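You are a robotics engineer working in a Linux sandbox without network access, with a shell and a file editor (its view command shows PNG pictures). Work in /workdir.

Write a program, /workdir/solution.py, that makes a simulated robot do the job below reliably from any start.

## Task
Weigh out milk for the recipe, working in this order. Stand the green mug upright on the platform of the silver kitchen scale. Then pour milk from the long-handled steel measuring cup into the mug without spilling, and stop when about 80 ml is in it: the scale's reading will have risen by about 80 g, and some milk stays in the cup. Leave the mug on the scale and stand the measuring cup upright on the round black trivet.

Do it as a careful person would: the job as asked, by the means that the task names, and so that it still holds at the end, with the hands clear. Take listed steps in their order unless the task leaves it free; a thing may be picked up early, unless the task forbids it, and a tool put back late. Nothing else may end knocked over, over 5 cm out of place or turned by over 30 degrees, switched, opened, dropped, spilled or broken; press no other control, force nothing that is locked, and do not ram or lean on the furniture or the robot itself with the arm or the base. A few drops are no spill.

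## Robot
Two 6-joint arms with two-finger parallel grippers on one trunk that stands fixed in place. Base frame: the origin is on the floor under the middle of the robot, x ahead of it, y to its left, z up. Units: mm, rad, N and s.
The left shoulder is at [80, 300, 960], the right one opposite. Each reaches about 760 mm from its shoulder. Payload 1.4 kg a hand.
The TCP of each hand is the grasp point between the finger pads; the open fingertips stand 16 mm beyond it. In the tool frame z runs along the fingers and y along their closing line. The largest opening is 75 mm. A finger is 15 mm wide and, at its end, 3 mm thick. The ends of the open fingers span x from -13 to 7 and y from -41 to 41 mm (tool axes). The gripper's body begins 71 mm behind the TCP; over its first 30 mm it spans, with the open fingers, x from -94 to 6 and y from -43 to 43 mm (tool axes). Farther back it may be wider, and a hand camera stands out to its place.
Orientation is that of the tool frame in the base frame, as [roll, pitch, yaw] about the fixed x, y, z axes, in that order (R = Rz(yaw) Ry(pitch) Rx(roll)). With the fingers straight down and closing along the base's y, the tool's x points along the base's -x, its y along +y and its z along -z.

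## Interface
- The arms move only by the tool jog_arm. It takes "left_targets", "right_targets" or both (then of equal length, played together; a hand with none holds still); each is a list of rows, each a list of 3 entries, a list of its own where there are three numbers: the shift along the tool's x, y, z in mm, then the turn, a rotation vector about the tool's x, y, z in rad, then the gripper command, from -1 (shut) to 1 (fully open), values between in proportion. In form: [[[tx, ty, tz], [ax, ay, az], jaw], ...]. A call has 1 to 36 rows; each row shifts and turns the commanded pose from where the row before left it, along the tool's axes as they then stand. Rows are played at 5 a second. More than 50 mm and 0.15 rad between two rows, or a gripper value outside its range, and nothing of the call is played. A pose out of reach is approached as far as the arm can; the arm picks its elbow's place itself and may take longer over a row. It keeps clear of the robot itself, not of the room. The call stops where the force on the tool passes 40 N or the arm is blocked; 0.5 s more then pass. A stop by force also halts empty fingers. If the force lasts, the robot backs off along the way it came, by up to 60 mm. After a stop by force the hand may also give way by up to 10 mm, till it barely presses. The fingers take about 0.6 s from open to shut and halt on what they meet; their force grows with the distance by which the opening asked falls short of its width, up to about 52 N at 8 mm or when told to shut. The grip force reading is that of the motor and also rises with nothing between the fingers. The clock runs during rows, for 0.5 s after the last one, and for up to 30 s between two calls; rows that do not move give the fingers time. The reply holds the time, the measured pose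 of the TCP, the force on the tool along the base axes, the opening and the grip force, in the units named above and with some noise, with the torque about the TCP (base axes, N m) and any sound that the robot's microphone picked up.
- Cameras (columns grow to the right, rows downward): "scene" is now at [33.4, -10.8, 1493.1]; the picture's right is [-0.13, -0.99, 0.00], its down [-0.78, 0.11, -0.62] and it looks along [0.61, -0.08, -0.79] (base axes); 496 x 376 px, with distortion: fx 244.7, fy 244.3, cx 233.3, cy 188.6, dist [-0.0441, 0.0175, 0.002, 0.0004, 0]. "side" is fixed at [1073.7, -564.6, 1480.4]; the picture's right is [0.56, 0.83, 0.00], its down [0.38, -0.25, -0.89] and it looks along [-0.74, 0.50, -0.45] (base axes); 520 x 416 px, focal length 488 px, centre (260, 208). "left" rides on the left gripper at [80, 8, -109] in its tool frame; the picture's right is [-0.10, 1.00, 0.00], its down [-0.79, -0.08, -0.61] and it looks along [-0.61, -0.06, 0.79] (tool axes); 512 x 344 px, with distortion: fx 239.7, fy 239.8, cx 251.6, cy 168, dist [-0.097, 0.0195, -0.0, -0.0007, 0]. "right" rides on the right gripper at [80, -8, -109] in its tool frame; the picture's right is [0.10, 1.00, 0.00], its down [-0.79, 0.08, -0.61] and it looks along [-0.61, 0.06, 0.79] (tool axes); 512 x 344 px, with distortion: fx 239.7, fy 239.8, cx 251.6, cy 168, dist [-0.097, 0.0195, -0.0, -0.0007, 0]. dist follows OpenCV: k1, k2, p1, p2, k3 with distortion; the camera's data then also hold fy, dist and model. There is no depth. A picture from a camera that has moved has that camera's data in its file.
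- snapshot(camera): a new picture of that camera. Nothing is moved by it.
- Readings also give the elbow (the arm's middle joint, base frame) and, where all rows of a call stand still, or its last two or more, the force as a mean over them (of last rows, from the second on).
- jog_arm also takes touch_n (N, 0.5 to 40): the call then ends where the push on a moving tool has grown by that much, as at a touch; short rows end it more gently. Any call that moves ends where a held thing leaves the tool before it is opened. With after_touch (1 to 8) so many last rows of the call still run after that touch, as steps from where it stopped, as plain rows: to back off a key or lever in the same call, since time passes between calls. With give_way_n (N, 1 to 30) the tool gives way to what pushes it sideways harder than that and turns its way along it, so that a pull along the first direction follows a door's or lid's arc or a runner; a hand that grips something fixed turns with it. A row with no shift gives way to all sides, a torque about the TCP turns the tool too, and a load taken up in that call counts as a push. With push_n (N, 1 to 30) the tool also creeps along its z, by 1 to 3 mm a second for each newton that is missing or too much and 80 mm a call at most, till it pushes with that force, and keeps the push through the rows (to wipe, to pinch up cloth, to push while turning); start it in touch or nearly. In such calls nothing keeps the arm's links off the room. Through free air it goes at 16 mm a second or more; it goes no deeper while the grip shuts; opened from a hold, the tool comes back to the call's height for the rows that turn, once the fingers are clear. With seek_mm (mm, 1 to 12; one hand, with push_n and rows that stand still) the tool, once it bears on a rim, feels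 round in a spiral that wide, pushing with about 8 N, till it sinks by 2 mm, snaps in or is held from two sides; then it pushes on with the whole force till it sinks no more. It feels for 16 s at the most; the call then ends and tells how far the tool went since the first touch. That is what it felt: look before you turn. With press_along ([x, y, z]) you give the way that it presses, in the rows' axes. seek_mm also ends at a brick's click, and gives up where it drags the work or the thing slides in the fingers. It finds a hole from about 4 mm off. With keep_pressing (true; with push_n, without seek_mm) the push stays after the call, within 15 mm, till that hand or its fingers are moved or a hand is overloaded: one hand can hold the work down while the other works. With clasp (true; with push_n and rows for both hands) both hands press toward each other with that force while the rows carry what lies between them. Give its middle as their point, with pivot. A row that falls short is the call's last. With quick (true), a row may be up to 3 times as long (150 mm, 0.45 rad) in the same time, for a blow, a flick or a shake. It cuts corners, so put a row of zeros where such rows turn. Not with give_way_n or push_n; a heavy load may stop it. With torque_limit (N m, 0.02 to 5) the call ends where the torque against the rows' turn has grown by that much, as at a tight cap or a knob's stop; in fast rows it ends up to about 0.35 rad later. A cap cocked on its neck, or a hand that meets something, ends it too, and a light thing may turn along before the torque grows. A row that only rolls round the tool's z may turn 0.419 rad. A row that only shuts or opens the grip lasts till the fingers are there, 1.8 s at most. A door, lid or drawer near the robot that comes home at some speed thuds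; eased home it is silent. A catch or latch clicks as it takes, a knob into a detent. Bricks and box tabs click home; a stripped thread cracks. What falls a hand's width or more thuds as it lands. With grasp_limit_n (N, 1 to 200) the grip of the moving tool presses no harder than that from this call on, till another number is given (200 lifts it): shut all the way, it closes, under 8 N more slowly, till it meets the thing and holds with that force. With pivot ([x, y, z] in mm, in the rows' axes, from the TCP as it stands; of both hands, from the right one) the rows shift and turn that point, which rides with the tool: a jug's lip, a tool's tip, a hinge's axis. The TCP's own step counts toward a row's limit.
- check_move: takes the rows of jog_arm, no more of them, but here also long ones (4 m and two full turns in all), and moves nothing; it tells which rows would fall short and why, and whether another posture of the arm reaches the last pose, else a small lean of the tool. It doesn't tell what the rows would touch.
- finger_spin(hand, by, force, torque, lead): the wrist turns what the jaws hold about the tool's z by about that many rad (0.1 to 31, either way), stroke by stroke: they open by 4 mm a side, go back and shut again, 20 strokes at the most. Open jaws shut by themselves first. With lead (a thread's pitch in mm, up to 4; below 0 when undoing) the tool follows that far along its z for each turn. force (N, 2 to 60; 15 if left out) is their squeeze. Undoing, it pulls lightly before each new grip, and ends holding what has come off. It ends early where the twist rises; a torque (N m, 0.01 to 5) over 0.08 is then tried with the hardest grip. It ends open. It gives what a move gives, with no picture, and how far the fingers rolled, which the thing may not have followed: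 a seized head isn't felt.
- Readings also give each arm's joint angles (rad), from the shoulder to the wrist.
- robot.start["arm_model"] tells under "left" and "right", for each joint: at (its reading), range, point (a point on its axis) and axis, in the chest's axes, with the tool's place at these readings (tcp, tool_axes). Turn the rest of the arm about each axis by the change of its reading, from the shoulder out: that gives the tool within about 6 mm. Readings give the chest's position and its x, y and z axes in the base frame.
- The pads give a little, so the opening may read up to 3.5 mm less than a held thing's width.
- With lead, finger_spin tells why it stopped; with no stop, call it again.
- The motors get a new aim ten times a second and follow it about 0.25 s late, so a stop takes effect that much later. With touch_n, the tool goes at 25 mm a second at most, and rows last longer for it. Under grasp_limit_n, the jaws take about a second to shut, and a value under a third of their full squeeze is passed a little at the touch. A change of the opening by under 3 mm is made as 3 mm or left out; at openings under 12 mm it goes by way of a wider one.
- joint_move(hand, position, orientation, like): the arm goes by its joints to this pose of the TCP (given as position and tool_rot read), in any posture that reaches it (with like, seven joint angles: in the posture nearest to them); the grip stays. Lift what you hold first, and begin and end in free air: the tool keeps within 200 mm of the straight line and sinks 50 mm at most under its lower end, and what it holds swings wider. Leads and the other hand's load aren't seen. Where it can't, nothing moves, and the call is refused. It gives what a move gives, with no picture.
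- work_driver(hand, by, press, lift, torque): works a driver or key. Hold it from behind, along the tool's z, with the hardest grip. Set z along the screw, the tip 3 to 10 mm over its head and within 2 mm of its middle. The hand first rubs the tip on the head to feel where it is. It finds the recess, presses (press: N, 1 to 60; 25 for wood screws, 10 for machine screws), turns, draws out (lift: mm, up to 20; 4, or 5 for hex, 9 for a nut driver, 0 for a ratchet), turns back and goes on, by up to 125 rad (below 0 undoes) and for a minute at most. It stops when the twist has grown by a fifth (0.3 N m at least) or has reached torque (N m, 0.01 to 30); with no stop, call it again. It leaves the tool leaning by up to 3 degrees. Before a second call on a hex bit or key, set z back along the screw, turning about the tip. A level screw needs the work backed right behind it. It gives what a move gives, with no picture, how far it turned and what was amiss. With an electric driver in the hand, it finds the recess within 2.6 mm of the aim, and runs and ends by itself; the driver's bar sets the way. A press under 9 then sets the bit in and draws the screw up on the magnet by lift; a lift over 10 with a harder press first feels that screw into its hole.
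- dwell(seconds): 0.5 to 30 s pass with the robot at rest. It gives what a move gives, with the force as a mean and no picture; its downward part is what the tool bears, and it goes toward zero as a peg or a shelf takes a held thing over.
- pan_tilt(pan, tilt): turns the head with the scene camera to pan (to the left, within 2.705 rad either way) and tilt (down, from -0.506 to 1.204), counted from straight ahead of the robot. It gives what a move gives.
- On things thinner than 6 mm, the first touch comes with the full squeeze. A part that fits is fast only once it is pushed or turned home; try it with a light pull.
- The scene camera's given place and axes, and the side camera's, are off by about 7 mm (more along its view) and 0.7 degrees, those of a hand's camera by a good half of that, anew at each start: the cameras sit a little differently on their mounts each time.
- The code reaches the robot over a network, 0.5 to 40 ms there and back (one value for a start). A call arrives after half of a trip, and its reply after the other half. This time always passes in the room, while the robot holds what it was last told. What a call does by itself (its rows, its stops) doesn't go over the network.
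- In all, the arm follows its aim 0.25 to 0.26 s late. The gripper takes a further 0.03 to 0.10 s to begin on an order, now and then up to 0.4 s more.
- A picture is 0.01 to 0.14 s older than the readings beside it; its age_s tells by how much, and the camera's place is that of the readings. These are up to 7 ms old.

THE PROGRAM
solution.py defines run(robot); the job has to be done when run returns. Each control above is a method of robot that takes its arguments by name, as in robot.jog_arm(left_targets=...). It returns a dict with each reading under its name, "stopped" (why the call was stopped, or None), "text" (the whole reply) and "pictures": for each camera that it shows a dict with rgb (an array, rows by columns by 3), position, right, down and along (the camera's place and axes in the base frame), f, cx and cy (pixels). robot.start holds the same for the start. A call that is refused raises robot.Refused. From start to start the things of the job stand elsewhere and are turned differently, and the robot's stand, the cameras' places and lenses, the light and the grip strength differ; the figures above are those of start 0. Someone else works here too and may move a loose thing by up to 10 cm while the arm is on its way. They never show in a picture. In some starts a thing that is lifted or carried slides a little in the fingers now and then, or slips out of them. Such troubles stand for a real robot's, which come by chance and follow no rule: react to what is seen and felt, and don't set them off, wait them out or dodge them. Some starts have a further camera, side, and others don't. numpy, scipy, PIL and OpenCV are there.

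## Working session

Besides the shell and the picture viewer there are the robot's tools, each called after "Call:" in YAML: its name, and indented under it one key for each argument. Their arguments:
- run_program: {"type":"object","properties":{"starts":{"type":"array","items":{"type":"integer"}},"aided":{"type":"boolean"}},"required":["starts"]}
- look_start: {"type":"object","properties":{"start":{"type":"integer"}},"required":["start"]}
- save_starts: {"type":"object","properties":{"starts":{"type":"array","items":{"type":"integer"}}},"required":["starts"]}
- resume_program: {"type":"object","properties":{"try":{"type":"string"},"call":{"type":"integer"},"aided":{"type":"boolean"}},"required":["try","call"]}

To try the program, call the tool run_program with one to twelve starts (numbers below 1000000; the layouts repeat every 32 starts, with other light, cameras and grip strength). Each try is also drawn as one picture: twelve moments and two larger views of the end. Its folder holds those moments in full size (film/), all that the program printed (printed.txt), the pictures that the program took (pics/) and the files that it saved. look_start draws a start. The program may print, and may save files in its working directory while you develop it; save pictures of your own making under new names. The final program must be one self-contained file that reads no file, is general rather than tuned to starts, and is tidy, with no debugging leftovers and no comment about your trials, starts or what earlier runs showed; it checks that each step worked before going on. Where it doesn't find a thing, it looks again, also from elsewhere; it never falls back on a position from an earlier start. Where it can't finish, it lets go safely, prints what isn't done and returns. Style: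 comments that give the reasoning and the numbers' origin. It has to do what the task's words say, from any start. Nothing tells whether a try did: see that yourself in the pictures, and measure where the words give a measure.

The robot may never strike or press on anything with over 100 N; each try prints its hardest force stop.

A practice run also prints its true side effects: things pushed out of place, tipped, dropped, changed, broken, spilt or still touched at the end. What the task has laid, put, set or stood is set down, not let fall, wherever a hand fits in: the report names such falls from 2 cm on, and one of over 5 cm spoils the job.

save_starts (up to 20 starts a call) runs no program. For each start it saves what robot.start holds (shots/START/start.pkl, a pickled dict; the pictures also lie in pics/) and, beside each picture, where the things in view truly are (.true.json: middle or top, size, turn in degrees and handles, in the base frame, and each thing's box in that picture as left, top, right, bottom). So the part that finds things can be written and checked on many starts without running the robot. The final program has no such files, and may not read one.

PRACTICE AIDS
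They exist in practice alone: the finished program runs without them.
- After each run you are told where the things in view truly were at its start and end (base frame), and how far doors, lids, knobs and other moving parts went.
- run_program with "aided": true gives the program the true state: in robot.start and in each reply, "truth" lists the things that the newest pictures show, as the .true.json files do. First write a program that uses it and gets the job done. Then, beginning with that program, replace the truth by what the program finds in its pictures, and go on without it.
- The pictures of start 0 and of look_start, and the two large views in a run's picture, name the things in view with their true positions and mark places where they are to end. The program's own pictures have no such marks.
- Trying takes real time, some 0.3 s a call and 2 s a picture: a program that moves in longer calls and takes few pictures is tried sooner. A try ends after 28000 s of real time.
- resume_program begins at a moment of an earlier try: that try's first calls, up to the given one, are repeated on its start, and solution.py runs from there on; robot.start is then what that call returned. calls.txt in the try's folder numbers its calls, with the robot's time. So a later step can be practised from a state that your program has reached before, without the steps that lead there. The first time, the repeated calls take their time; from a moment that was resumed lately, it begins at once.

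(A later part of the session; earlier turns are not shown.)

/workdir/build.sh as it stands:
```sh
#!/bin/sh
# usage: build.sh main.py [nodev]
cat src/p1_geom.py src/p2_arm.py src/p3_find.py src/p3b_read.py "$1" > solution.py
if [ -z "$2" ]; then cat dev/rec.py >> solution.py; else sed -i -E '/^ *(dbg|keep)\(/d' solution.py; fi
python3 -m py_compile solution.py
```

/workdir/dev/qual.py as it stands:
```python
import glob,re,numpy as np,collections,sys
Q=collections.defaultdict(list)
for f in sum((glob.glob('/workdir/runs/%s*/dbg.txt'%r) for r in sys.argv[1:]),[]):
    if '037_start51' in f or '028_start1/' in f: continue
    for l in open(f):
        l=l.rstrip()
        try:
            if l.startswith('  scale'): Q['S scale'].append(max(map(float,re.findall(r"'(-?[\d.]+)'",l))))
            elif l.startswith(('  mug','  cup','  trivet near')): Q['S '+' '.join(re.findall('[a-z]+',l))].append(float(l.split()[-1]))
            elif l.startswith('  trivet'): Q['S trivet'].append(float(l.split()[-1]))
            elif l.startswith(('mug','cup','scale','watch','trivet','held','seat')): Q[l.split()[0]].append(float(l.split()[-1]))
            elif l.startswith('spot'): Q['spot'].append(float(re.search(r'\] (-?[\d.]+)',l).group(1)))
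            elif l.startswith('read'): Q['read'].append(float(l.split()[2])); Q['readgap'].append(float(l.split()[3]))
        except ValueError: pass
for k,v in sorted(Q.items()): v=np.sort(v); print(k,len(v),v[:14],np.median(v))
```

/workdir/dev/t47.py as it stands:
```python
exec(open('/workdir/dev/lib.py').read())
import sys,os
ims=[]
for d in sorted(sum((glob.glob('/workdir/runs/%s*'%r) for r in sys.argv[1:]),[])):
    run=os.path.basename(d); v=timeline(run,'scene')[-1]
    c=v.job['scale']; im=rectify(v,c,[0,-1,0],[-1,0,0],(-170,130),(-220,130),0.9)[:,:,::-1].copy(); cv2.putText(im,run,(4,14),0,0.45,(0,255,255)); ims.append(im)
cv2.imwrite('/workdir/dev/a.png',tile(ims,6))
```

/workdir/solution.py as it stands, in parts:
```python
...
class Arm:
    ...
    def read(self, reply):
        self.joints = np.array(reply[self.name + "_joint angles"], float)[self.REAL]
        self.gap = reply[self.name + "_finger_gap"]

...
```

View /workdir/dev/a.png

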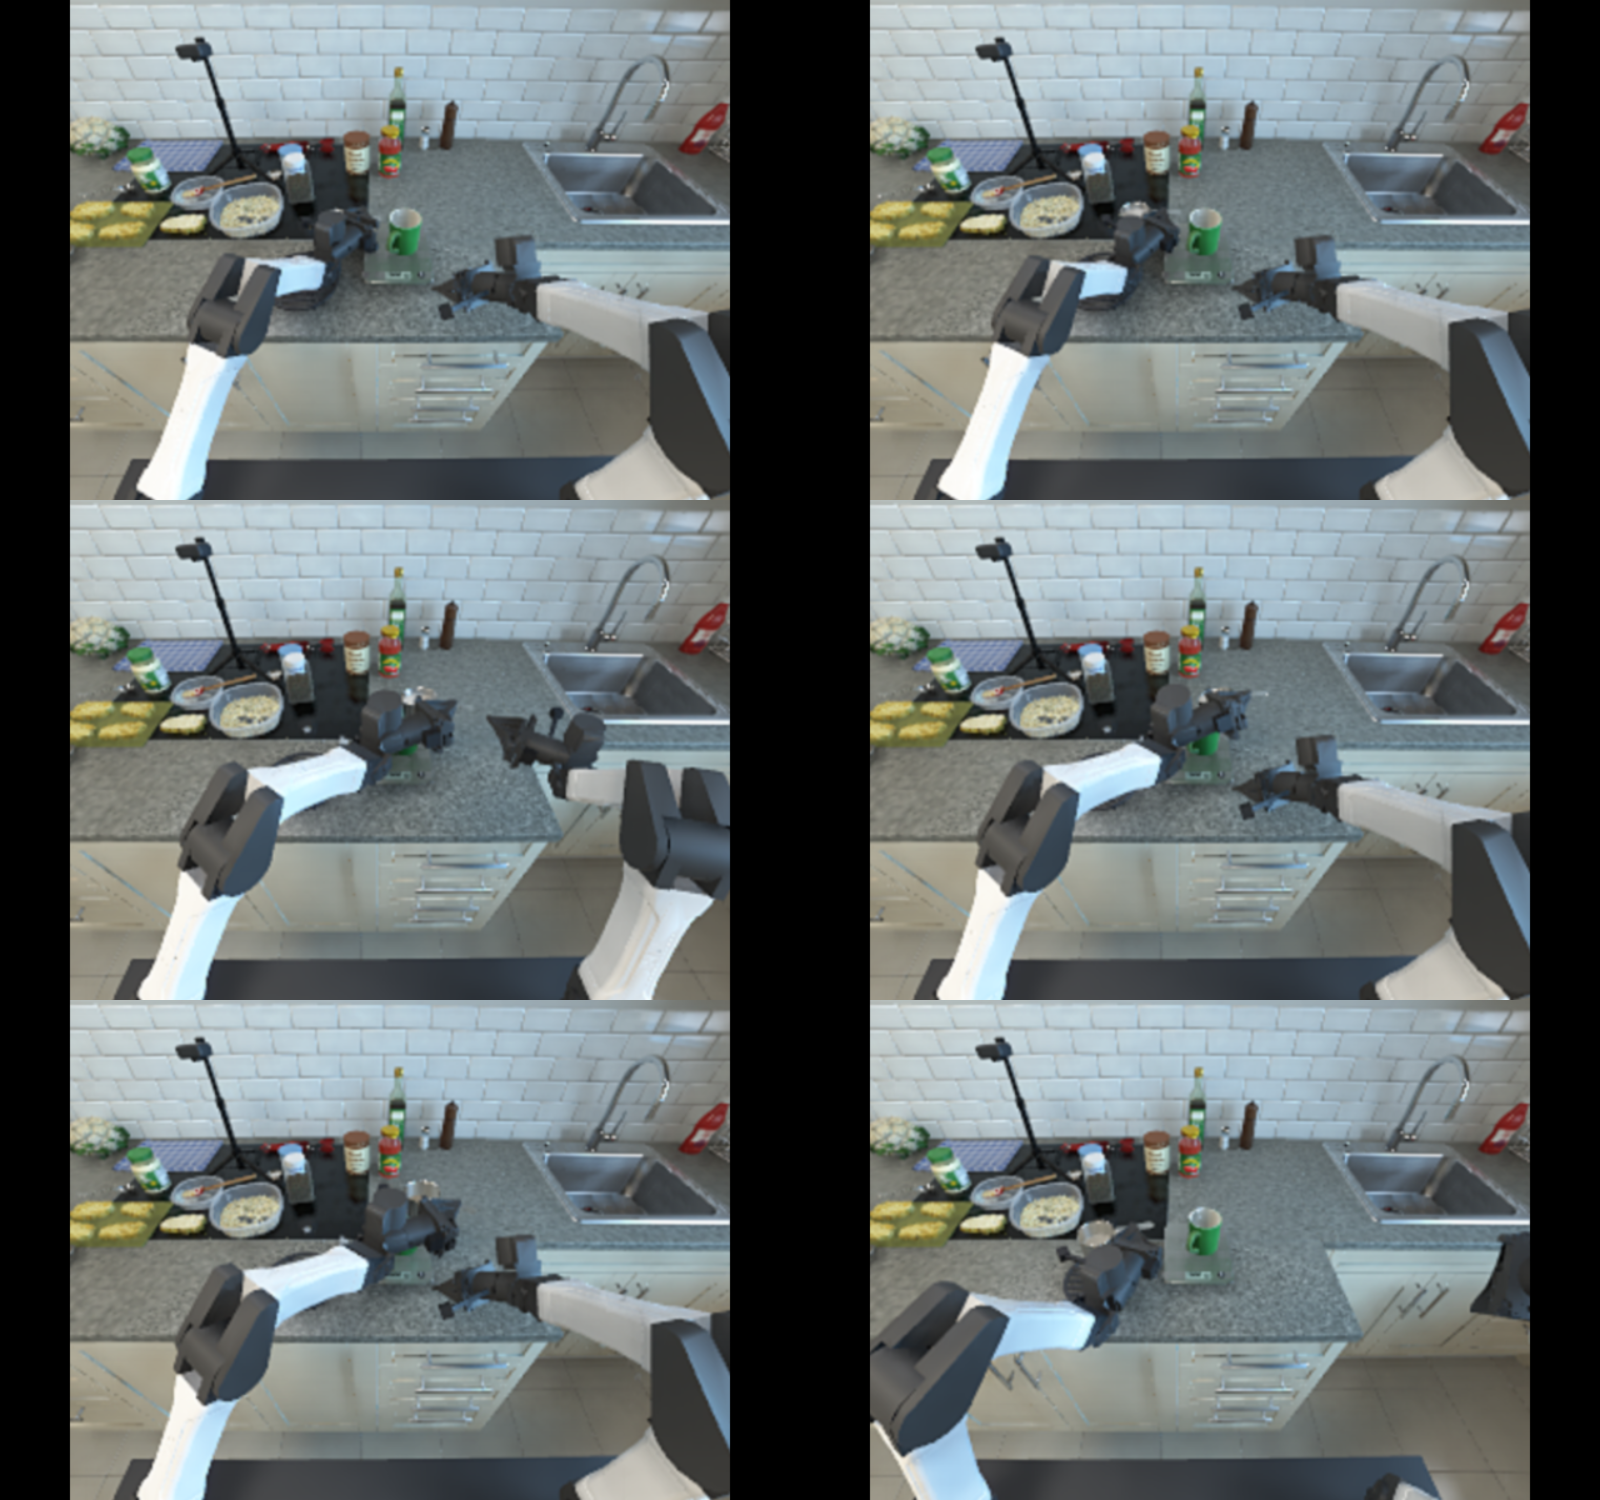

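```bash
cd /workdir && ./build.sh src/p4_job.py && python3 -c "import ast;ast.parse(open('solution.py').read())"
```

```text
(no output)
```

Call:
run_program:
  starts: [108,109,110,111,112,113,114,115,116,117,118,119]

```text
start 108: the program ran to its end; ended at 257 s after 144 calls; force stops 0; side effects: none; picture: runs/042_start108/film.png
truly, at the start (base frame, mm): mug middle [578.0, -277.0, 947.0], turned -81.0 degrees; kitchen scale pan top [638.0, -100.0, 918.0], turned -90.0 degrees; measuring cup middle [709.0, 23.0, 926.0], turned -90.0 degrees; trivet top [496.0, 103.0, 918.0], turned 90.0 degrees; trivet middle [496.0, 103.0, 909.0], turned 90.0 degrees; kitchen scale tare button middle [534.0, -155.0, 919.0], slid to -0.0 (shut 0.0, open 2.0); top right drawer unit drawer middle [609.0, -250.0, 781.0], slid to 0.0 (shut 0.0, open 475.0); kitchen scale middle [620.0, -100.0, 909.0], turned -90.0 degrees; second right drawer unit drawer middle [609.0, -250.0, 637.0], slid to 0.0 (shut 0.0, open 475.0); right base cupboard door middle [409.0, 151.0, 511.0], turned to 0.0 degrees (shut 0.0, open 108.0)
truly, at the end (base frame, mm): mug middle [647.0, -116.0, 965.0], turned -50.0 degrees; kitchen scale pan top [638.0, -100.0, 918.0], turned -90.0 degrees; measuring cup middle [486.0, 66.0, 944.0], turned -85.0 degrees; trivet top [496.0, 103.0, 918.0], turned 90.0 degrees; kitchen scale tare button middle [534.0, -155.0, 919.0], slid to -0.0 (shut 0.0, open 2.0)
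truly, parts that move: kitchen scale tare button slides from 0 (shut) to 2 (open) mm: -0 at the start, -0 to -0 on the way, -0 at the end; top right drawer unit drawer slides from 0 (shut) to 475 (open) mm: 0 at the start, 0 to 0 on the way, 0 at the end; second right drawer unit drawer slides from 0 (shut) to 475 (open) mm: 0 at the start, 0 to 0 on the way, 0 at the end; right base cupboard door turns from 0 (shut) to 108 (open) degrees: 0 at the start, 0 to 0 on the way, 0 at the end
The scale's reading rose by 79 g; 80 g were asked.

start 109: the program ran to its end; ended at 256 s after 137 calls; force stops 0; side effects: none; picture: runs/042_start109/film.png
truly, at the start (base frame, mm): mug middle [522.0, -343.0, 947.0], turned 105.0 degrees; kitchen scale pan top [588.0, -50.0, 918.0], turned -90.0 degrees; measuring cup middle [659.0, 73.0, 926.0], turned -90.0 degrees; trivet top [424.0, 200.0, 918.0], turned -9.0 degrees; trivet middle [424.0, 200.0, 909.0], turned -9.0 degrees
truly, at the end (base frame, mm): mug middle [563.0, -58.0, 965.0], turned 153.0 degrees; kitchen scale pan top [588.0, -50.0, 918.0], turned -90.0 degrees; measuring cup middle [449.0, 166.0, 944.0], turned -56.0 degrees; trivet top [424.0, 200.0, 918.0], turned -9.0 degrees; trivet middle [424.0, 200.0, 909.0], turned -9.0 degrees; kitchen scale tare button middle [484.0, -105.0, 919.0], slid to -0.0 (shut 0.0, open 2.0)
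truly, parts that move: kitchen scale tare button slides from 0 (shut) to 2 (open) mm: -0 at the start, -0 to -0 on the way, -0 at the end; top right drawer unit drawer slides from 0 (shut) to 475 (open) mm: 0 at the start, 0 to 0 on the way, 0 at the end; second right drawer unit drawer slides from 0 (shut) to 475 (open) mm: 0 at the start, 0 to 0 on the way, 0 at the end
The scale's reading rose by 82 g; 80 g were asked.

start 110: the program ran to its end; ended at 314 s after 173 calls; force stops 0; side effects: none; picture: runs/042_start110/film.png
truly, at the start (base frame, mm): mug middle [466.0, -226.0, 947.0], turned 79.0 degrees; kitchen scale pan top [638.0, -50.0, 918.0], turned -90.0 degrees; measuring cup middle [709.0, 73.0, 926.0], turned -90.0 degrees; trivet top [496.0, 227.0, 918.0], turned 175.0 degrees; trivet middle [496.0, 227.0, 909.0], turned 175.0 degrees; kitchen scale tare button middle [534.0, -105.0, 919.0], slid to -0.0 (shut 0.0, open 2.0); top right drawer unit drawer middle [609.0, -200.0, 781.0], slid to 0.0 (shut 0.0, open 475.0); kitchen scale middle [620.0, -50.0, 909.0], turned -90.0 degrees; second right drawer unit drawer middle [609.0, -200.0, 637.0], slid to 0.0 (shut 0.0, open 475.0); right base cupboard door middle [409.0, 201.0, 511.0], turned to 0.0 degrees (shut 0.0, open 108.0)
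truly, at the end (base frame, mm): mug middle [636.0, -58.0, 965.0], turned 109.0 degrees; kitchen scale pan top [638.0, -50.0, 918.0], turned -90.0 degrees; measuring cup middle [496.0, 198.0, 944.0], turned -64.0 degrees; trivet top [496.0, 227.0, 918.0], turned 175.0 degrees; trivet middle [496.0, 227.0, 909.0], turned 175.0 degrees
truly, parts that move: kitchen scale tare button slides from 0 (shut) to 2 (open) mm: -0 at the start, -0 to -0 on the way, -0 at the end; top right drawer unit drawer slides from 0 (shut) to 475 (open) mm: 0 at the start, 0 to 0 on the way, 0 at the end; second right drawer unit drawer slides from 0 (shut) to 475 (open) mm: 0 at the start, 0 to 0 on the way, 0 at the end; right base cupboard door turns from 0 (shut) to 108 (open) degrees: 0 at the start, 0 to 0 on the way, 0 at the end
Letting go and looking again: the right arm was stopped: stopped in row 4 (right hand): the held thing left the tool; the commanded pose is now the measured one.
The scale's reading rose by 80 g; 80 g were asked.

start 111: the program ran to its end; ended at 286 s after 151 calls; force stops 0; side effects: none; picture: runs/042_start111/film.png
truly, at the start (base frame, mm): mug middle [569.0, -312.0, 947.0], turned 140.0 degrees; kitchen scale pan top [638.0, -100.0, 918.0], turned -90.0 degrees; measuring cup middle [709.0, 23.0, 926.0], turned -90.0 degrees; trivet top [469.0, 215.0, 918.0], turned -123.0 degrees; trivet middle [469.0, 215.0, 909.0], turned -123.0 degrees; top right drawer unit drawer middle [609.0, -250.0, 781.0], slid to 0.0 (shut 0.0, open 475.0); kitchen scale middle [620.0, -100.0, 909.0], turned -90.0 degrees; second right drawer unit drawer middle [609.0, -250.0, 637.0], slid to 0.0 (shut 0.0, open 475.0); right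 base cupboard door middle [409.0, 151.0, 511.0], turned to 0.0 degrees (shut 0.0, open 108.0)
truly, at the end (base frame, mm): mug middle [618.0, -103.0, 965.0], turned 170.0 degrees; kitchen scale pan top [638.0, -100.0, 918.0], turned -90.0 degrees; measuring cup middle [500.0, 177.0, 944.0], turned -57.0 degrees; trivet top [469.0, 215.0, 918.0], turned -123.0 degrees; trivet middle [469.0, 215.0, 909.0], turned -123.0 degrees; kitchen scale tare button middle [534.0, -155.0, 919.0], slid to -0.0 (shut 0.0, open 2.0)
truly, parts that move: top right drawer unit drawer slides from 0 (shut) to 475 (open) mm: 0 at the start, 0 to 0 on the way, 0 at the end; second right drawer unit drawer slides from 0 (shut) to 475 (open) mm: 0 at the start, 0 to 0 on the way, 0 at the end; right base cupboard door turns from 0 (shut) to 108 (open) degrees: 0 at the start, 0 to 0 on the way, 0 at the end; kitchen scale tare button slides from 0 (shut) to 2 (open) mm: -0 at the start, -0 to -0 on the way, -0 at the end
Letting go and looking again: the mug is not where it was.
The scale's reading rose by 80 g; 80 g were asked.

start 112: the program ran to its end; ended at 268 s after 137 calls; force stops 0; side effects: none; picture: runs/042_start112/film.png
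truly, at the start (base frame, mm): mug middle [536.0, -238.0, 947.0], turned 176.0 degrees; kitchen scale pan top [588.0, 50.0, 918.0], turned -90.0 degrees; measuring cup middle [659.0, 173.0, 926.0], turned -90.0 degrees; trivet top [443.0, 321.0, 918.0], turned 24.0 degrees; trivet middle [443.0, 321.0, 909.0], turned 24.0 degrees; top right drawer unit drawer middle [559.0, -100.0, 781.0], slid to 0.0 (shut 0.0, open 475.0); kitchen scale tare button middle [484.0, -5.0, 919.0], slid to -0.0 (shut 0.0, open 2.0); second right drawer unit drawer middle [559.0, -100.0, 637.0], slid to 0.0 (shut 0.0, open 475.0)
truly, at the end (base frame, mm): mug middle [573.0, 39.0, 965.0], turned -138.0 degrees; kitchen scale pan top [588.0, 50.0, 918.0], turned -90.0 degrees; measuring cup middle [486.0, 293.0, 944.0], turned -35.0 degrees; trivet top [443.0, 321.0, 918.0], turned 24.0 degrees; trivet middle [443.0, 321.0, 909.0], turned 24.0 degrees
truly, parts that move: top right drawer unit drawer slides from 0 (shut) to 475 (open) mm: 0 at the start, 0 to 0 on the way, 0 at the end; kitchen scale tare button slides from 0 (shut) to 2 (open) mm: -0 at the start, -0 to -0 on the way, -0 at the end; second right drawer unit drawer slides from 0 (shut) to 475 (open) mm: 0 at the start, 0 to 0 on the way, 0 at the end
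The scale's reading rose by 81 g; 80 g were asked.

start 113: the program ran to its end; ended at 253 s after 136 calls; force stops 0; side effects: none; picture: runs/042_start113/film.png
truly, at the start (base frame, mm): mug middle [396.0, -221.0, 947.0], turned 112.0 degrees; kitchen scale pan top [588.0, -50.0, 918.0], turned -90.0 degrees; measuring cup middle [659.0, 73.0, 926.0], turned -90.0 degrees; trivet top [431.0, 182.0, 918.0], turned -84.0 degrees; trivet middle [431.0, 182.0, 909.0], turned -84.0 degrees; crumb tub middle [722.0, 375.0, 926.0], turned -73.0 degrees
truly, at the end (base frame, mm): mug middle [567.0, -52.0, 965.0], turned 154.0 degrees; kitchen scale pan top [588.0, -50.0, 918.0], turned -90.0 degrees; measuring cup middle [445.0, 147.0, 944.0], turned -75.0 degrees; trivet top [431.0, 182.0, 918.0], turned -84.0 degrees; trivet middle [431.0, 182.0, 909.0], turned -84.0 degrees; kitchen scale tare button middle [484.0, -105.0, 919.0], slid to -0.0 (shut 0.0, open 2.0)
truly, parts that move: kitchen scale tare button slides from 0 (shut) to 2 (open) mm: -0 at the start, -0 to -0 on the way, -0 at the end; top right drawer unit drawer slides from 0 (shut) to 475 (open) mm: 0 at the start, 0 to 0 on the way, 0 at the end; second right drawer unit drawer slides from 0 (shut) to 475 (open) mm: 0 at the start, 0 to 0 on the way, 0 at the end
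The scale's reading rose by 81 g; 80 g were asked.

start 114: the program ran to its end; ended at 302 s after 170 calls; force stops 0; side effects: none; picture: runs/042_start114/film.png
truly, at the start (base frame, mm): mug middle [476.0, -336.0, 947.0], turned -63.0 degrees; kitchen scale pan top [588.0, -50.0, 918.0], turned -90.0 degrees; measuring cup middle [659.0, 73.0, 926.0], turned -90.0 degrees; trivet top [457.0, 217.0, 918.0], turned 168.0 degrees; trivet middle [457.0, 217.0, 909.0], turned 168.0 degrees; crumb tub middle [722.0, 375.0, 926.0], turned -73.0 degrees; kitchen scale tare button middle [484.0, -105.0, 919.0], slid to -0.0 (shut 0.0, open 2.0)
truly, at the end (base frame, mm): mug middle [596.0, -58.0, 965.0], turned -23.0 degrees; kitchen scale pan top [588.0, -50.0, 918.0], turned -90.0 degrees; measuring cup middle [477.0, 181.0, 944.0], turned -55.0 degrees; trivet top [457.0, 217.0, 918.0], turned 168.0 degrees; trivet middle [457.0, 217.0, 909.0], turned 168.0 degrees; kitchen scale tare button middle [484.0, -105.0, 919.0], slid to -0.0 (shut 0.0, open 2.0)
truly, parts that move: kitchen scale tare button slides from 0 (shut) to 2 (open) mm: -0 at the start, -0 to -0 on the way, -0 at the end; top right drawer unit drawer slides from 0 (shut) to 475 (open) mm: 0 at the start, 0 to 0 on the way, 0 at the end; second right drawer unit drawer slides from 0 (shut) to 475 (open) mm: 0 at the start, 0 to 0 on the way, 0 at the end
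Letting go and looking again: the right arm was stopped: stopped in row 9 (right hand): the held thing left the tool; the commanded pose is now the measured one.
The scale's reading rose by 78 g; 80 g were asked.

start 115: the program ran to its end; ended at 354 s after 306 calls; force stops 0; side effects: none; picture: runs/042_start115/film.png
truly, at the start (base frame, mm): mug middle [449.0, -174.0, 947.0], turned 99.0 degrees; kitchen scale pan top [638.0, -50.0, 918.0], turned -90.0 degrees; measuring cup middle [709.0, 73.0, 926.0], turned -90.0 degrees; trivet top [498.0, 184.0, 918.0], turned 22.0 degrees; trivet middle [498.0, 184.0, 909.0], turned 22.0 degrees; kitchen scale tare button middle [534.0, -105.0, 919.0], slid to -0.0 (shut 0.0, open 2.0); top right drawer unit drawer middle [609.0, -200.0, 781.0], slid to 0.0 (shut 0.0, open 475.0); right base cupboard door middle [409.0, 201.0, 511.0], turned to 0.0 degrees (shut 0.0, open 108.0); kitchen scale middle [620.0, -50.0, 909.0], turned -90.0 degrees; second right drawer unit drawer middle [609.0, -200.0, 637.0], slid to 0.0 (shut 0.0, open 475.0)
truly, at the end (base frame, mm): mug middle [618.0, -48.0, 965.0], turned 152.0 degrees; kitchen scale pan top [638.0, -50.0, 918.0], turned -90.0 degrees; measuring cup middle [529.0, 147.0, 944.0], turned -59.0 degrees; trivet top [498.0, 184.0, 918.0], turned 22.0 degrees; trivet middle [498.0, 184.0, 909.0], turned 22.0 degrees
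truly, parts that move: kitchen scale tare button slides from 0 (shut) to 2 (open) mm: -0 at the start, -0 to -0 on the way, -0 at the end; top right drawer unit drawer slides from 0 (shut) to 475 (open) mm: 0 at the start, 0 to 0 on the way, 0 at the end; right base cupboard door turns from 0 (shut) to 108 (open) degrees: 0 at the start, 0 to 0 on the way, 0 at the end; second right drawer unit drawer slides from 0 (shut) to 475 (open) mm: 0 at the start, 0 to 0 on the way, 0 at the end
The scale's reading rose by 81 g; 80 g were asked.

start 116: the program ran to its end; ended at 259 s after 144 calls; force stops 0; side effects: none; picture: runs/042_start116/film.png
truly, at the start (base frame, mm): mug middle [535.0, -193.0, 947.0], turned 177.0 degrees; kitchen scale pan top [588.0, -50.0, 918.0], turned -90.0 degrees; measuring cup middle [659.0, 73.0, 926.0], turned -90.0 degrees; trivet top [473.0, 152.0, 918.0], turned 175.0 degrees; trivet middle [473.0, 152.0, 909.0], turned 175.0 degrees; crumb tub middle [722.0, 375.0, 926.0], turned -73.0 degrees; kitchen scale tare button middle [484.0, -105.0, 919.0], slid to -0.0 (shut 0.0, open 2.0)
truly, at the end (base frame, mm): mug middle [567.0, -63.0, 965.0], turned -173.0 degrees; kitchen scale pan top [588.0, -50.0, 918.0], turned -90.0 degrees; measuring cup middle [469.0, 111.0, 944.0], turned -84.0 degrees; trivet top [473.0, 152.0, 918.0], turned 175.0 degrees; trivet middle [473.0, 152.0, 909.0], turned 175.0 degrees; kitchen scale tare button middle [484.0, -105.0, 919.0], slid to -0.0 (shut 0.0, open 2.0)
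truly, parts that move: kitchen scale tare button slides from 0 (shut) to 2 (open) mm: -0 at the start, -0 to -0 on the way, -0 at the end; top right drawer unit drawer slides from 0 (shut) to 475 (open) mm: 0 at the start, 0 to 0 on the way, 0 at the end; second right drawer unit drawer slides from 0 (shut) to 475 (open) mm: 0 at the start, 0 to 0 on the way, 0 at the end
The scale's reading rose by 80 g; 80 g were asked.

start 117: the program ran to its end; ended at 256 s after 132 calls; force stops 0; side effects: none; picture: runs/042_start117/film.png
truly, at the start (base frame, mm): mug middle [504.0, -340.0, 947.0], turned 100.0 degrees; kitchen scale pan top [588.0, -50.0, 918.0], turned -90.0 degrees; measuring cup middle [659.0, 73.0, 926.0], turned -90.0 degrees; trivet top [468.0, 218.0, 918.0], turned 90.0 degrees; trivet middle [468.0, 218.0, 909.0], turned 90.0 degrees; crumb tub middle [722.0, 375.0, 926.0], turned -73.0 degrees; kitchen scale tare button middle [484.0, -105.0, 919.0], slid to -0.0 (shut 0.0, open 2.0)
truly, at the end (base frame, mm): mug middle [571.0, -48.0, 965.0], turned 148.0 degrees; kitchen scale pan top [588.0, -50.0, 918.0], turned -90.0 degrees; measuring cup middle [493.0, 176.0, 944.0], turned -63.0 degrees; trivet top [468.0, 218.0, 918.0], turned 90.0 degrees; trivet middle [468.0, 218.0, 909.0], turned 90.0 degrees; kitchen scale tare button middle [484.0, -105.0, 919.0], slid to -0.0 (shut 0.0, open 2.0)
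truly, parts that move: kitchen scale tare button slides from 0 (shut) to 2 (open) mm: -0 at the start, -0 to -0 on the way, -0 at the end; top right drawer unit drawer slides from 0 (shut) to 475 (open) mm: 0 at the start, 0 to 0 on the way, 0 at the end; second right drawer unit drawer slides from 0 (shut) to 475 (open) mm: 0 at the start, 0 to 0 on the way, 0 at the end
The scale's reading rose by 80 g; 80 g were asked.

start 118: the program ran to its end; ended at 260 s after 137 calls; force stops 0; side effects: none; picture: runs/042_start118/film.png
truly, at the start (base frame, mm): mug middle [423.0, -243.0, 947.0], turned 99.0 degrees; kitchen scale pan top [588.0, -50.0, 918.0], turned -90.0 degrees; measuring cup middle [659.0, 73.0, 926.0], turned -90.0 degrees; trivet top [467.0, 269.0, 918.0], turned -176.0 degrees; trivet middle [467.0, 269.0, 909.0], turned -176.0 degrees; crumb tub middle [722.0, 375.0, 926.0], turned -73.0 degrees; kitchen scale tare button middle [484.0, -105.0, 919.0], slid to -0.0 (shut 0.0, open 2.0)
truly, at the end (base frame, mm): mug middle [571.0, -50.0, 965.0], turned 145.0 degrees; kitchen scale pan top [588.0, -50.0, 918.0], turned -90.0 degrees; measuring cup middle [501.0, 228.0, 944.0], turned -57.0 degrees; trivet top [467.0, 269.0, 918.0], turned -176.0 degrees; trivet middle [467.0, 269.0, 909.0], turned -176.0 degrees; kitchen scale tare button middle [484.0, -105.0, 919.0], slid to -0.0 (shut 0.0, open 2.0)
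truly, parts that move: kitchen scale tare button slides from 0 (shut) to 2 (open) mm: -0 at the start, -0 to -0 on the way, -0 at the end; top right drawer unit drawer slides from 0 (shut) to 475 (open) mm: 0 at the start, 0 to 0 on the way, 0 at the end; second right drawer unit drawer slides from 0 (shut) to 475 (open) mm: 0 at the start, 0 to 0 on the way, 0 at the end
The scale's reading rose by 81 g; 80 g were asked.

start 119: the program ran to its end; ended at 258 s after 137 calls; force stops 0; side effects: none; picture: runs/042_start119/film.png
truly, at the start (base frame, mm): mug middle [520.0, -359.0, 947.0], turned 50.0 degrees; kitchen scale pan top [588.0, -100.0, 918.0], turned -90.0 degrees; measuring cup middle [659.0, 23.0, 926.0], turned -90.0 degrees; trivet top [474.0, 109.0, 918.0], turned 84.0 degrees; trivet middle [474.0, 109.0, 909.0], turned 84.0 degrees; kitchen scale tare button middle [484.0, -155.0, 919.0], slid to -0.0 (shut 0.0, open 2.0); crumb tub middle [722.0, 325.0, 926.0], turned -73.0 degrees
truly, at the end (base frame, mm): mug middle [563.0, -102.0, 965.0], turned 139.0 degrees; kitchen scale pan top [588.0, -100.0, 918.0], turned -90.0 degrees; measuring cup middle [483.0, 61.0, 944.0], turned -85.0 degrees; trivet top [474.0, 109.0, 918.0], turned 84.0 degrees; kitchen scale tare button middle [484.0, -155.0, 919.0], slid to -0.0 (shut 0.0, open 2.0); trivet middle [474.0, 109.0, 909.0], turned 84.0 degrees
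truly, parts that move: kitchen scale tare button slides from 0 (shut) to 2 (open) mm: -0 at the start, -0 to -0 on the way, -0 at the end; top right drawer unit drawer slides from 0 (shut) to 475 (open) mm: 0 at the start, 0 to 0 on the way, 0 at the end; second right drawer unit drawer slides from 0 (shut) to 475 (open) mm: 0 at the start, 0 to 0 on the way, 0 at the end
The scale's reading rose by 81 g; 80 g were asked.
```

```bash
cd /workdir; sed -i 's/(-170,130),(-220,130),0.9/(-330,130),(-260,220),0.7/; s/tile(ims,6)/tile(ims,4)/' dev/t47.py; python3 dev/t47.py 042; python3 dev/qual.py 042; cat dev/sum.sh; dev/sum.sh 042 | cut -c1-220
```

```text
S mug 39 [0.71 0.72 0.73 0.76 0.76 0.76 0.77 0.77 0.78 0.78 0.79 0.79 0.79 0.8 ] 0.8
cup 36 [0.61 0.61 0.64 0.64 0.65 0.65 0.65 0.65 0.66 0.67 0.69 0.7  0.8  0.81] 0.825
held 27 [0.72 0.74 0.82 0.83 0.84 0.84 0.84 0.84 0.84 0.85 0.85 0.85 0.86 0.86] 0.86
mug 43 [0.07 0.75 0.75 0.76 0.76 0.79 0.79 0.8  0.81 0.81 0.81 0.82 0.82 0.82] 0.85
read 229 [0.906 0.907 0.908 0.908 0.91  0.91  0.911 0.912 0.914 0.915 0.917 0.918
 0.919 0.92 ] 0.955
readgap 229 [0.011 0.012 0.013 0.014 0.015 0.015 0.015 0.015 0.016 0.016 0.016 0.016
 0.016 0.017] 0.059
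scale 39 [0.61 0.62 0.63 0.64 0.65 0.65 0.65 0.65 0.65 0.67 0.68 0.68 0.68 0.69] 0.72
seat 35 [0.68 0.74 0.74 0.75 0.75 0.75 0.78 0.82 0.87 0.89 0.89 0.89 0.91 0.92] 0.94
spot 241 [0.57 0.59 0.59 0.6  0.6  0.62 0.62 0.63 0.63 0.63 0.63 0.63 0.64 0.64] 0.75
trivet 12 [0.65 0.67 0.67 0.68 0.68 0.69 0.69 0.7  0.7  0.7  0.7  0.73] 0.69
watch 60 [0.6  0.66 0.67 0.68 0.68 0.68 0.69 0.7  0.72 0.72 0.72 0.72 0.74 0.75] 0.83
#!/bin/sh
for r in "$@"; do for d in /workdir/runs/$r*; do echo "== $(basename $d)"; grep -E "TROUBLE|STOP|SOUND|^poured|^trivet|^lift|slack" $d/dbg.txt | cut -c1-150 | uniq -w 12 -c | awk '{$1=$1};1'| tr '\n' ';'; echo; grep TRUE $d/dbg.txt | sed 's/.*tilt//; s/mid.lat.h//; s/[][]/ /g' | awk '$1>=24{n++; if(n==1){a=b=$2;c=e=$3;f=g=$4}; if($2<a)a=$2; if($2>b)b=$2; if($3<c)c=$3; if($3>e)e=$3; if($4<f)f=$4; if($4>g)g=$4; t=$1} END{print "  mid",a,b,"lat",c,e,"h",f,g,"tilt",t}'; done; done
== 042_start108
1 lift 2.1 [ 2. -0.4 4.8];1 poured 79;1 trivet [ -4.2 -9.1 -17.3] 0.67;
  mid   lat   h   tilt 
== 042_start109
1 lift 2.2 [ 0.2 -0. 1.4];1 poured 82;1 trivet [ -9.5 -23.3 -10.7] 0.73;
  mid   lat   h   tilt 
== 042_start110
1 STOP 24 stopped in row 4 (right hand): the held thing left the tool; the commanded pose is now the measured one;1 TROUBLE the right arm was stopped: stopped in row 4 (right hand): the held thing left the tool; the comm
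  mid   lat   h   tilt 
== 042_start111
1 TROUBLE the mug is not where it was 12;1 lift 2.2 [ 1.1 -1.2 1.7];1 poured 80;1 trivet [ -6.5 -4.9 -17.1] 0.70;
  mid   lat   h   tilt 
== 042_start112
1 lift 2.1 [0.5 0.2 1.6];1 poured 81;1 trivet [ -2.5 6.6 -22. ] 0.70;
  mid   lat   h   tilt 
== 042_start113
1 lift 2.3 [1.6 2. 0.3];1 poured 81;1 trivet [-13.9 -19.3 -12.6] 0.68;
  mid   lat   h   tilt 
== 042_start114
1 STOP 20 stopped in row 9 (right hand): the held thing left the tool; the commanded pose is now the measured one;1 TROUBLE the right arm was stopped: stopped in row 9 (right hand): the held thing left the tool; the comm
  mid   lat   h   tilt 
== 042_start115
1 STOP 60 stopped in row 9 (left hand): the arm was blocked; the commanded pose is now the measured one;1 lift 2.1 [ 1.8 -0.2 3.2];1 STOP 215 stopped in row 14 (left hand): the arm was blocked; the commanded pose is now 
  mid   lat   h   tilt 
== 042_start116
1 lift 2.2 [ 1.5 0.5 -0.6];1 poured 80;1 trivet [ -2.3 -19.4 -7.1] 0.68;
  mid   lat   h   tilt 
== 042_start117
1 lift 2.2 [0.5 0. 0. ];1 poured 80;1 trivet [ 0.4 -1.4 -23.1] 0.69;
  mid   lat   h   tilt 
== 042_start118
1 lift 2.1 [ 0.6 -0.3 2.6];1 poured 81;1 trivet [ -0.4 -1.3 -16.8] 0.69;
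  mid   lat   h   tilt 
== 042_start119
1 lift 2.2 [ 1.2 -1.1 0.4];1 poured 81;1 trivet [ -3.7 -9.4 -18.2] 0.65;
  mid   lat   h   tilt 
```

View /workdir/dev/a.png

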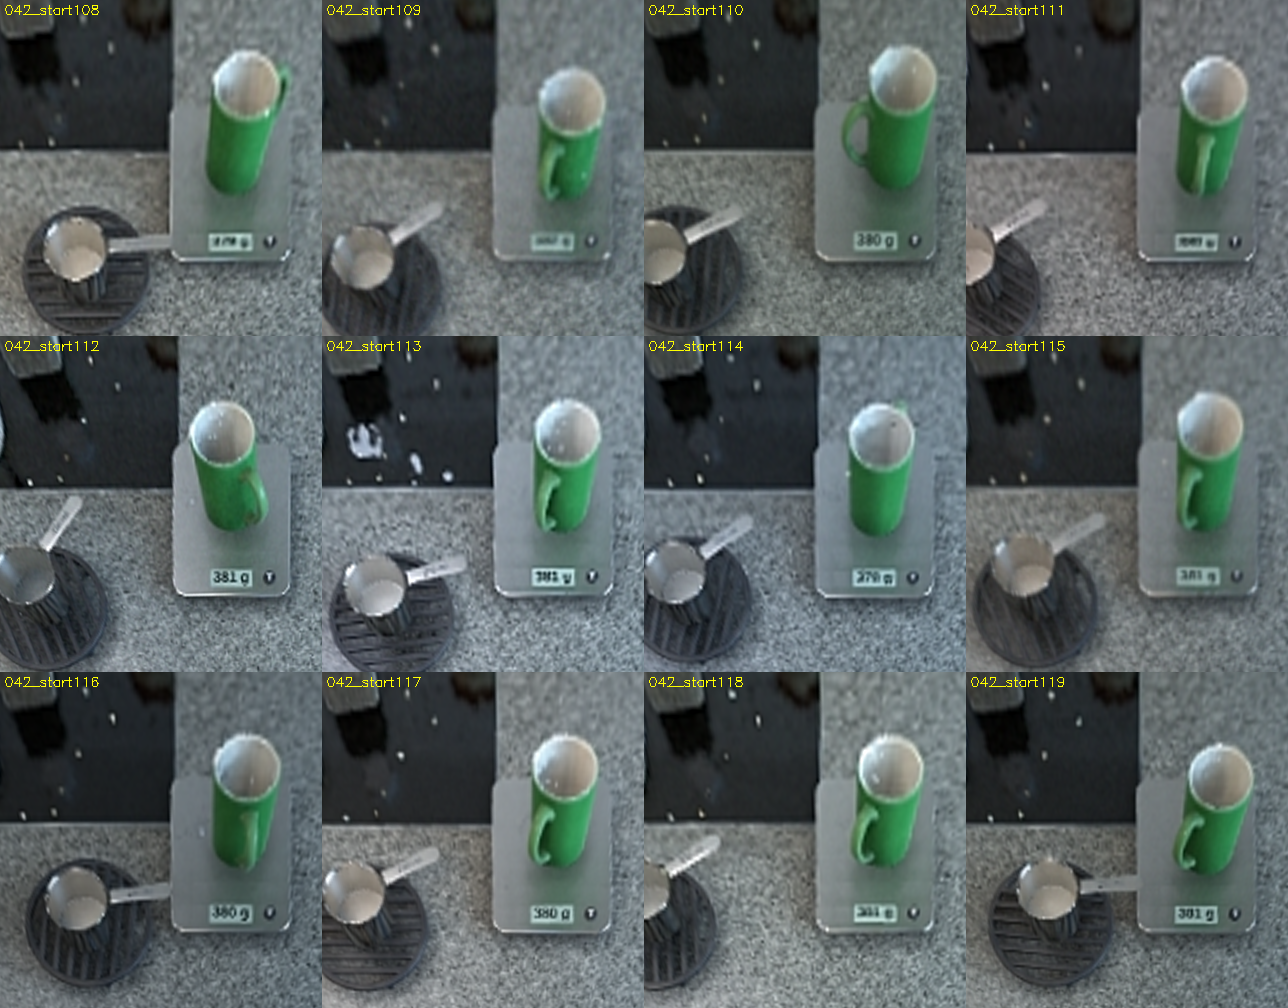

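```bash
cd /workdir && python3 - <<'EOF'
import cv2,glob,numpy as np
fs=sorted(glob.glob('runs/042_start113/film/*'))
ims=[]
for f in fs[4:12]:
    i=cv2.resize(cv2.imread(f)[130:260,170:400],None,fx=1.8,fy=1.8,interpolation=cv2.INTER_CUBIC); cv2.putText(i,f[-11:],(4,14),0,0.5,(0,255,255)); ims.append(i)
cv2.imwrite('dev/a.png',np.vstack([np.hstack(ims[k:k+4]) for k in (0,4)]))
EOF
sed -n '/^cup/,$p' runs/042_start113/dbg.txt | grep -v " sq" | tr '\n' ';' | cut -c1-2200; echo; sed -n 78,135p runs/042_start113/calls.txt | awk '{printf "%s:%s%s ",$1,$2,substr($4,1,1)}'
```

```text
cup [-1.1  4.1  8.7] 0.94;cup [-1.2 -1.2 -2.4] 0.86;cup [-0.3 -0.4 -2.5] 0.69;at cup [-0.4  1.3 -0.2];at cup [ 0.2 -0.5  1. ];at cup [ 0.1 -0.3 -0.5];shut 2.3 [ 0.1 -0.2  2.2];lift 2.3 [1.6 2.  0.3];watch [-0.7  0.3  2.1] 0.78;spot [ 2.2 -8.3 -1.1] 0.86 ;watch [-8.8 11.2 -6. ] 0.89;spot [ 4.4 -8.   1.5] 0.74 ;scale r [-0.4 -0.1  0.5] 0.69;watch [0.5 0.6 2.4] 0.77;spot [-0.2  1.6 -0.8] 0.76 ;read 300 0.960 0.064;spot [-3.4  0.9 -0.5] 0.76 ;tip 13.0;read 300 0.958 0.066;spot [-4.8 -0.5 -0.5] 0.73 ;tip 16.0;read 300 0.965 0.062;spot [-5.4 -2.6  0.1] 0.72 ;tip 19.0;read 300 0.965 0.069;spot [-4.1 -0.5  0. ] 0.76 ;tip 22.0;read 300 0.962 0.065;spot [-3.   0.1 -1.1] 0.72 ;tip 25.0;read 300 0.963 0.065;spot [ 6.2 -0.9  0.1] 0.72 ;tip 28.0;read 300 0.967 0.065;spot [ 1.9  0.5 -0.3] 0.71 ;tip 31.0;read 302 0.970 0.071;spot [-4.1 -0.4  0.1] 0.78 ;tip 34.0;read 312 0.980 0.087;spot [-3.6 -0.1  0.1] 0.73 ;tip 37.0;read 325 0.967 0.042;spot [-0.3 -0.8 -1.3] 0.73 ;tip 40.0;read 337 0.968 0.069;spot [ 5.9 -0.6  0.6] 0.74 ;tip 43.0;read 348 0.961 0.027;spot [ 3.4 -0.4 -0.5] 0.77 ;tip 46.0;read 358 0.950 0.025;spot [2.6 0.6 0.6] 0.79 ;tip 49.0;read 368 0.955 0.021;spot [1.1 0.7 0.1] 0.78 ;tip 52.0;read 376 0.981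 0.025;spot [-0.   0.1  0.2] 0.80 ;tip 53.0;read 381 0.968 0.032;spot [-0.4 -0.8  0.2] 0.77 ;read 381 0.963 0.032;poured 81;trivet [-13.9 -19.3 -12.6] 0.68;low [-0.9  0.1  3. ];down 5 [-1.9  0.9 -6. ];down 11 [-0.8 -0.1 -6.4];  mug [609.1 -57.5 900. ] 0.86;   sure [('0.57', 0.48), ('0.64', 0.36)] [572.7 -46.  918. ];   sure [('0.61', 0.63), ('0.61', 0.45)] [437.4 187.2 900. ];   sure [('0.66', 0.65), ('0.66', 0.27), ('0.66', 0.45)] [452.5 199.6 900. ];TODO [] 136;

78:157.3s 79:159.0j 80:159.0s 81:160.7j 82:160.7s 83:162.4j 84:162.4s 85:164.0j 86:164.0s 87:165.7j 88:165.7s 89:167.4j 90:167.4s 91:169.1j 92:169.1s 93:170.8j 94:170.8s 95:172.5j 96:172.5s 97:174.1j 98:174.1s 99:175.8j 100:175.8s 101:177.4j 102:177.4s 103:179.1j 104:179.1s 105:180.8j 106:180.8s 107:182.4j 108:182.4s 109:183.7j 110:183.7s 111:187.2j 112:189.7d 113:189.7s 114:197.0j 115:199.8j 116:200.7j 117:202.4j 118:206.9j 119:213.2j 120:215.4j 121:220.7j 122:220.7s 123:226.3j 124:229.1j 125:230.6j 126:231.7j 127:232.9j 128:233.6j 129:235.3j 130:237.6j 131:241.7j 132:249.4j 133:250.9j 134:251.7j 135:252.7p 
```

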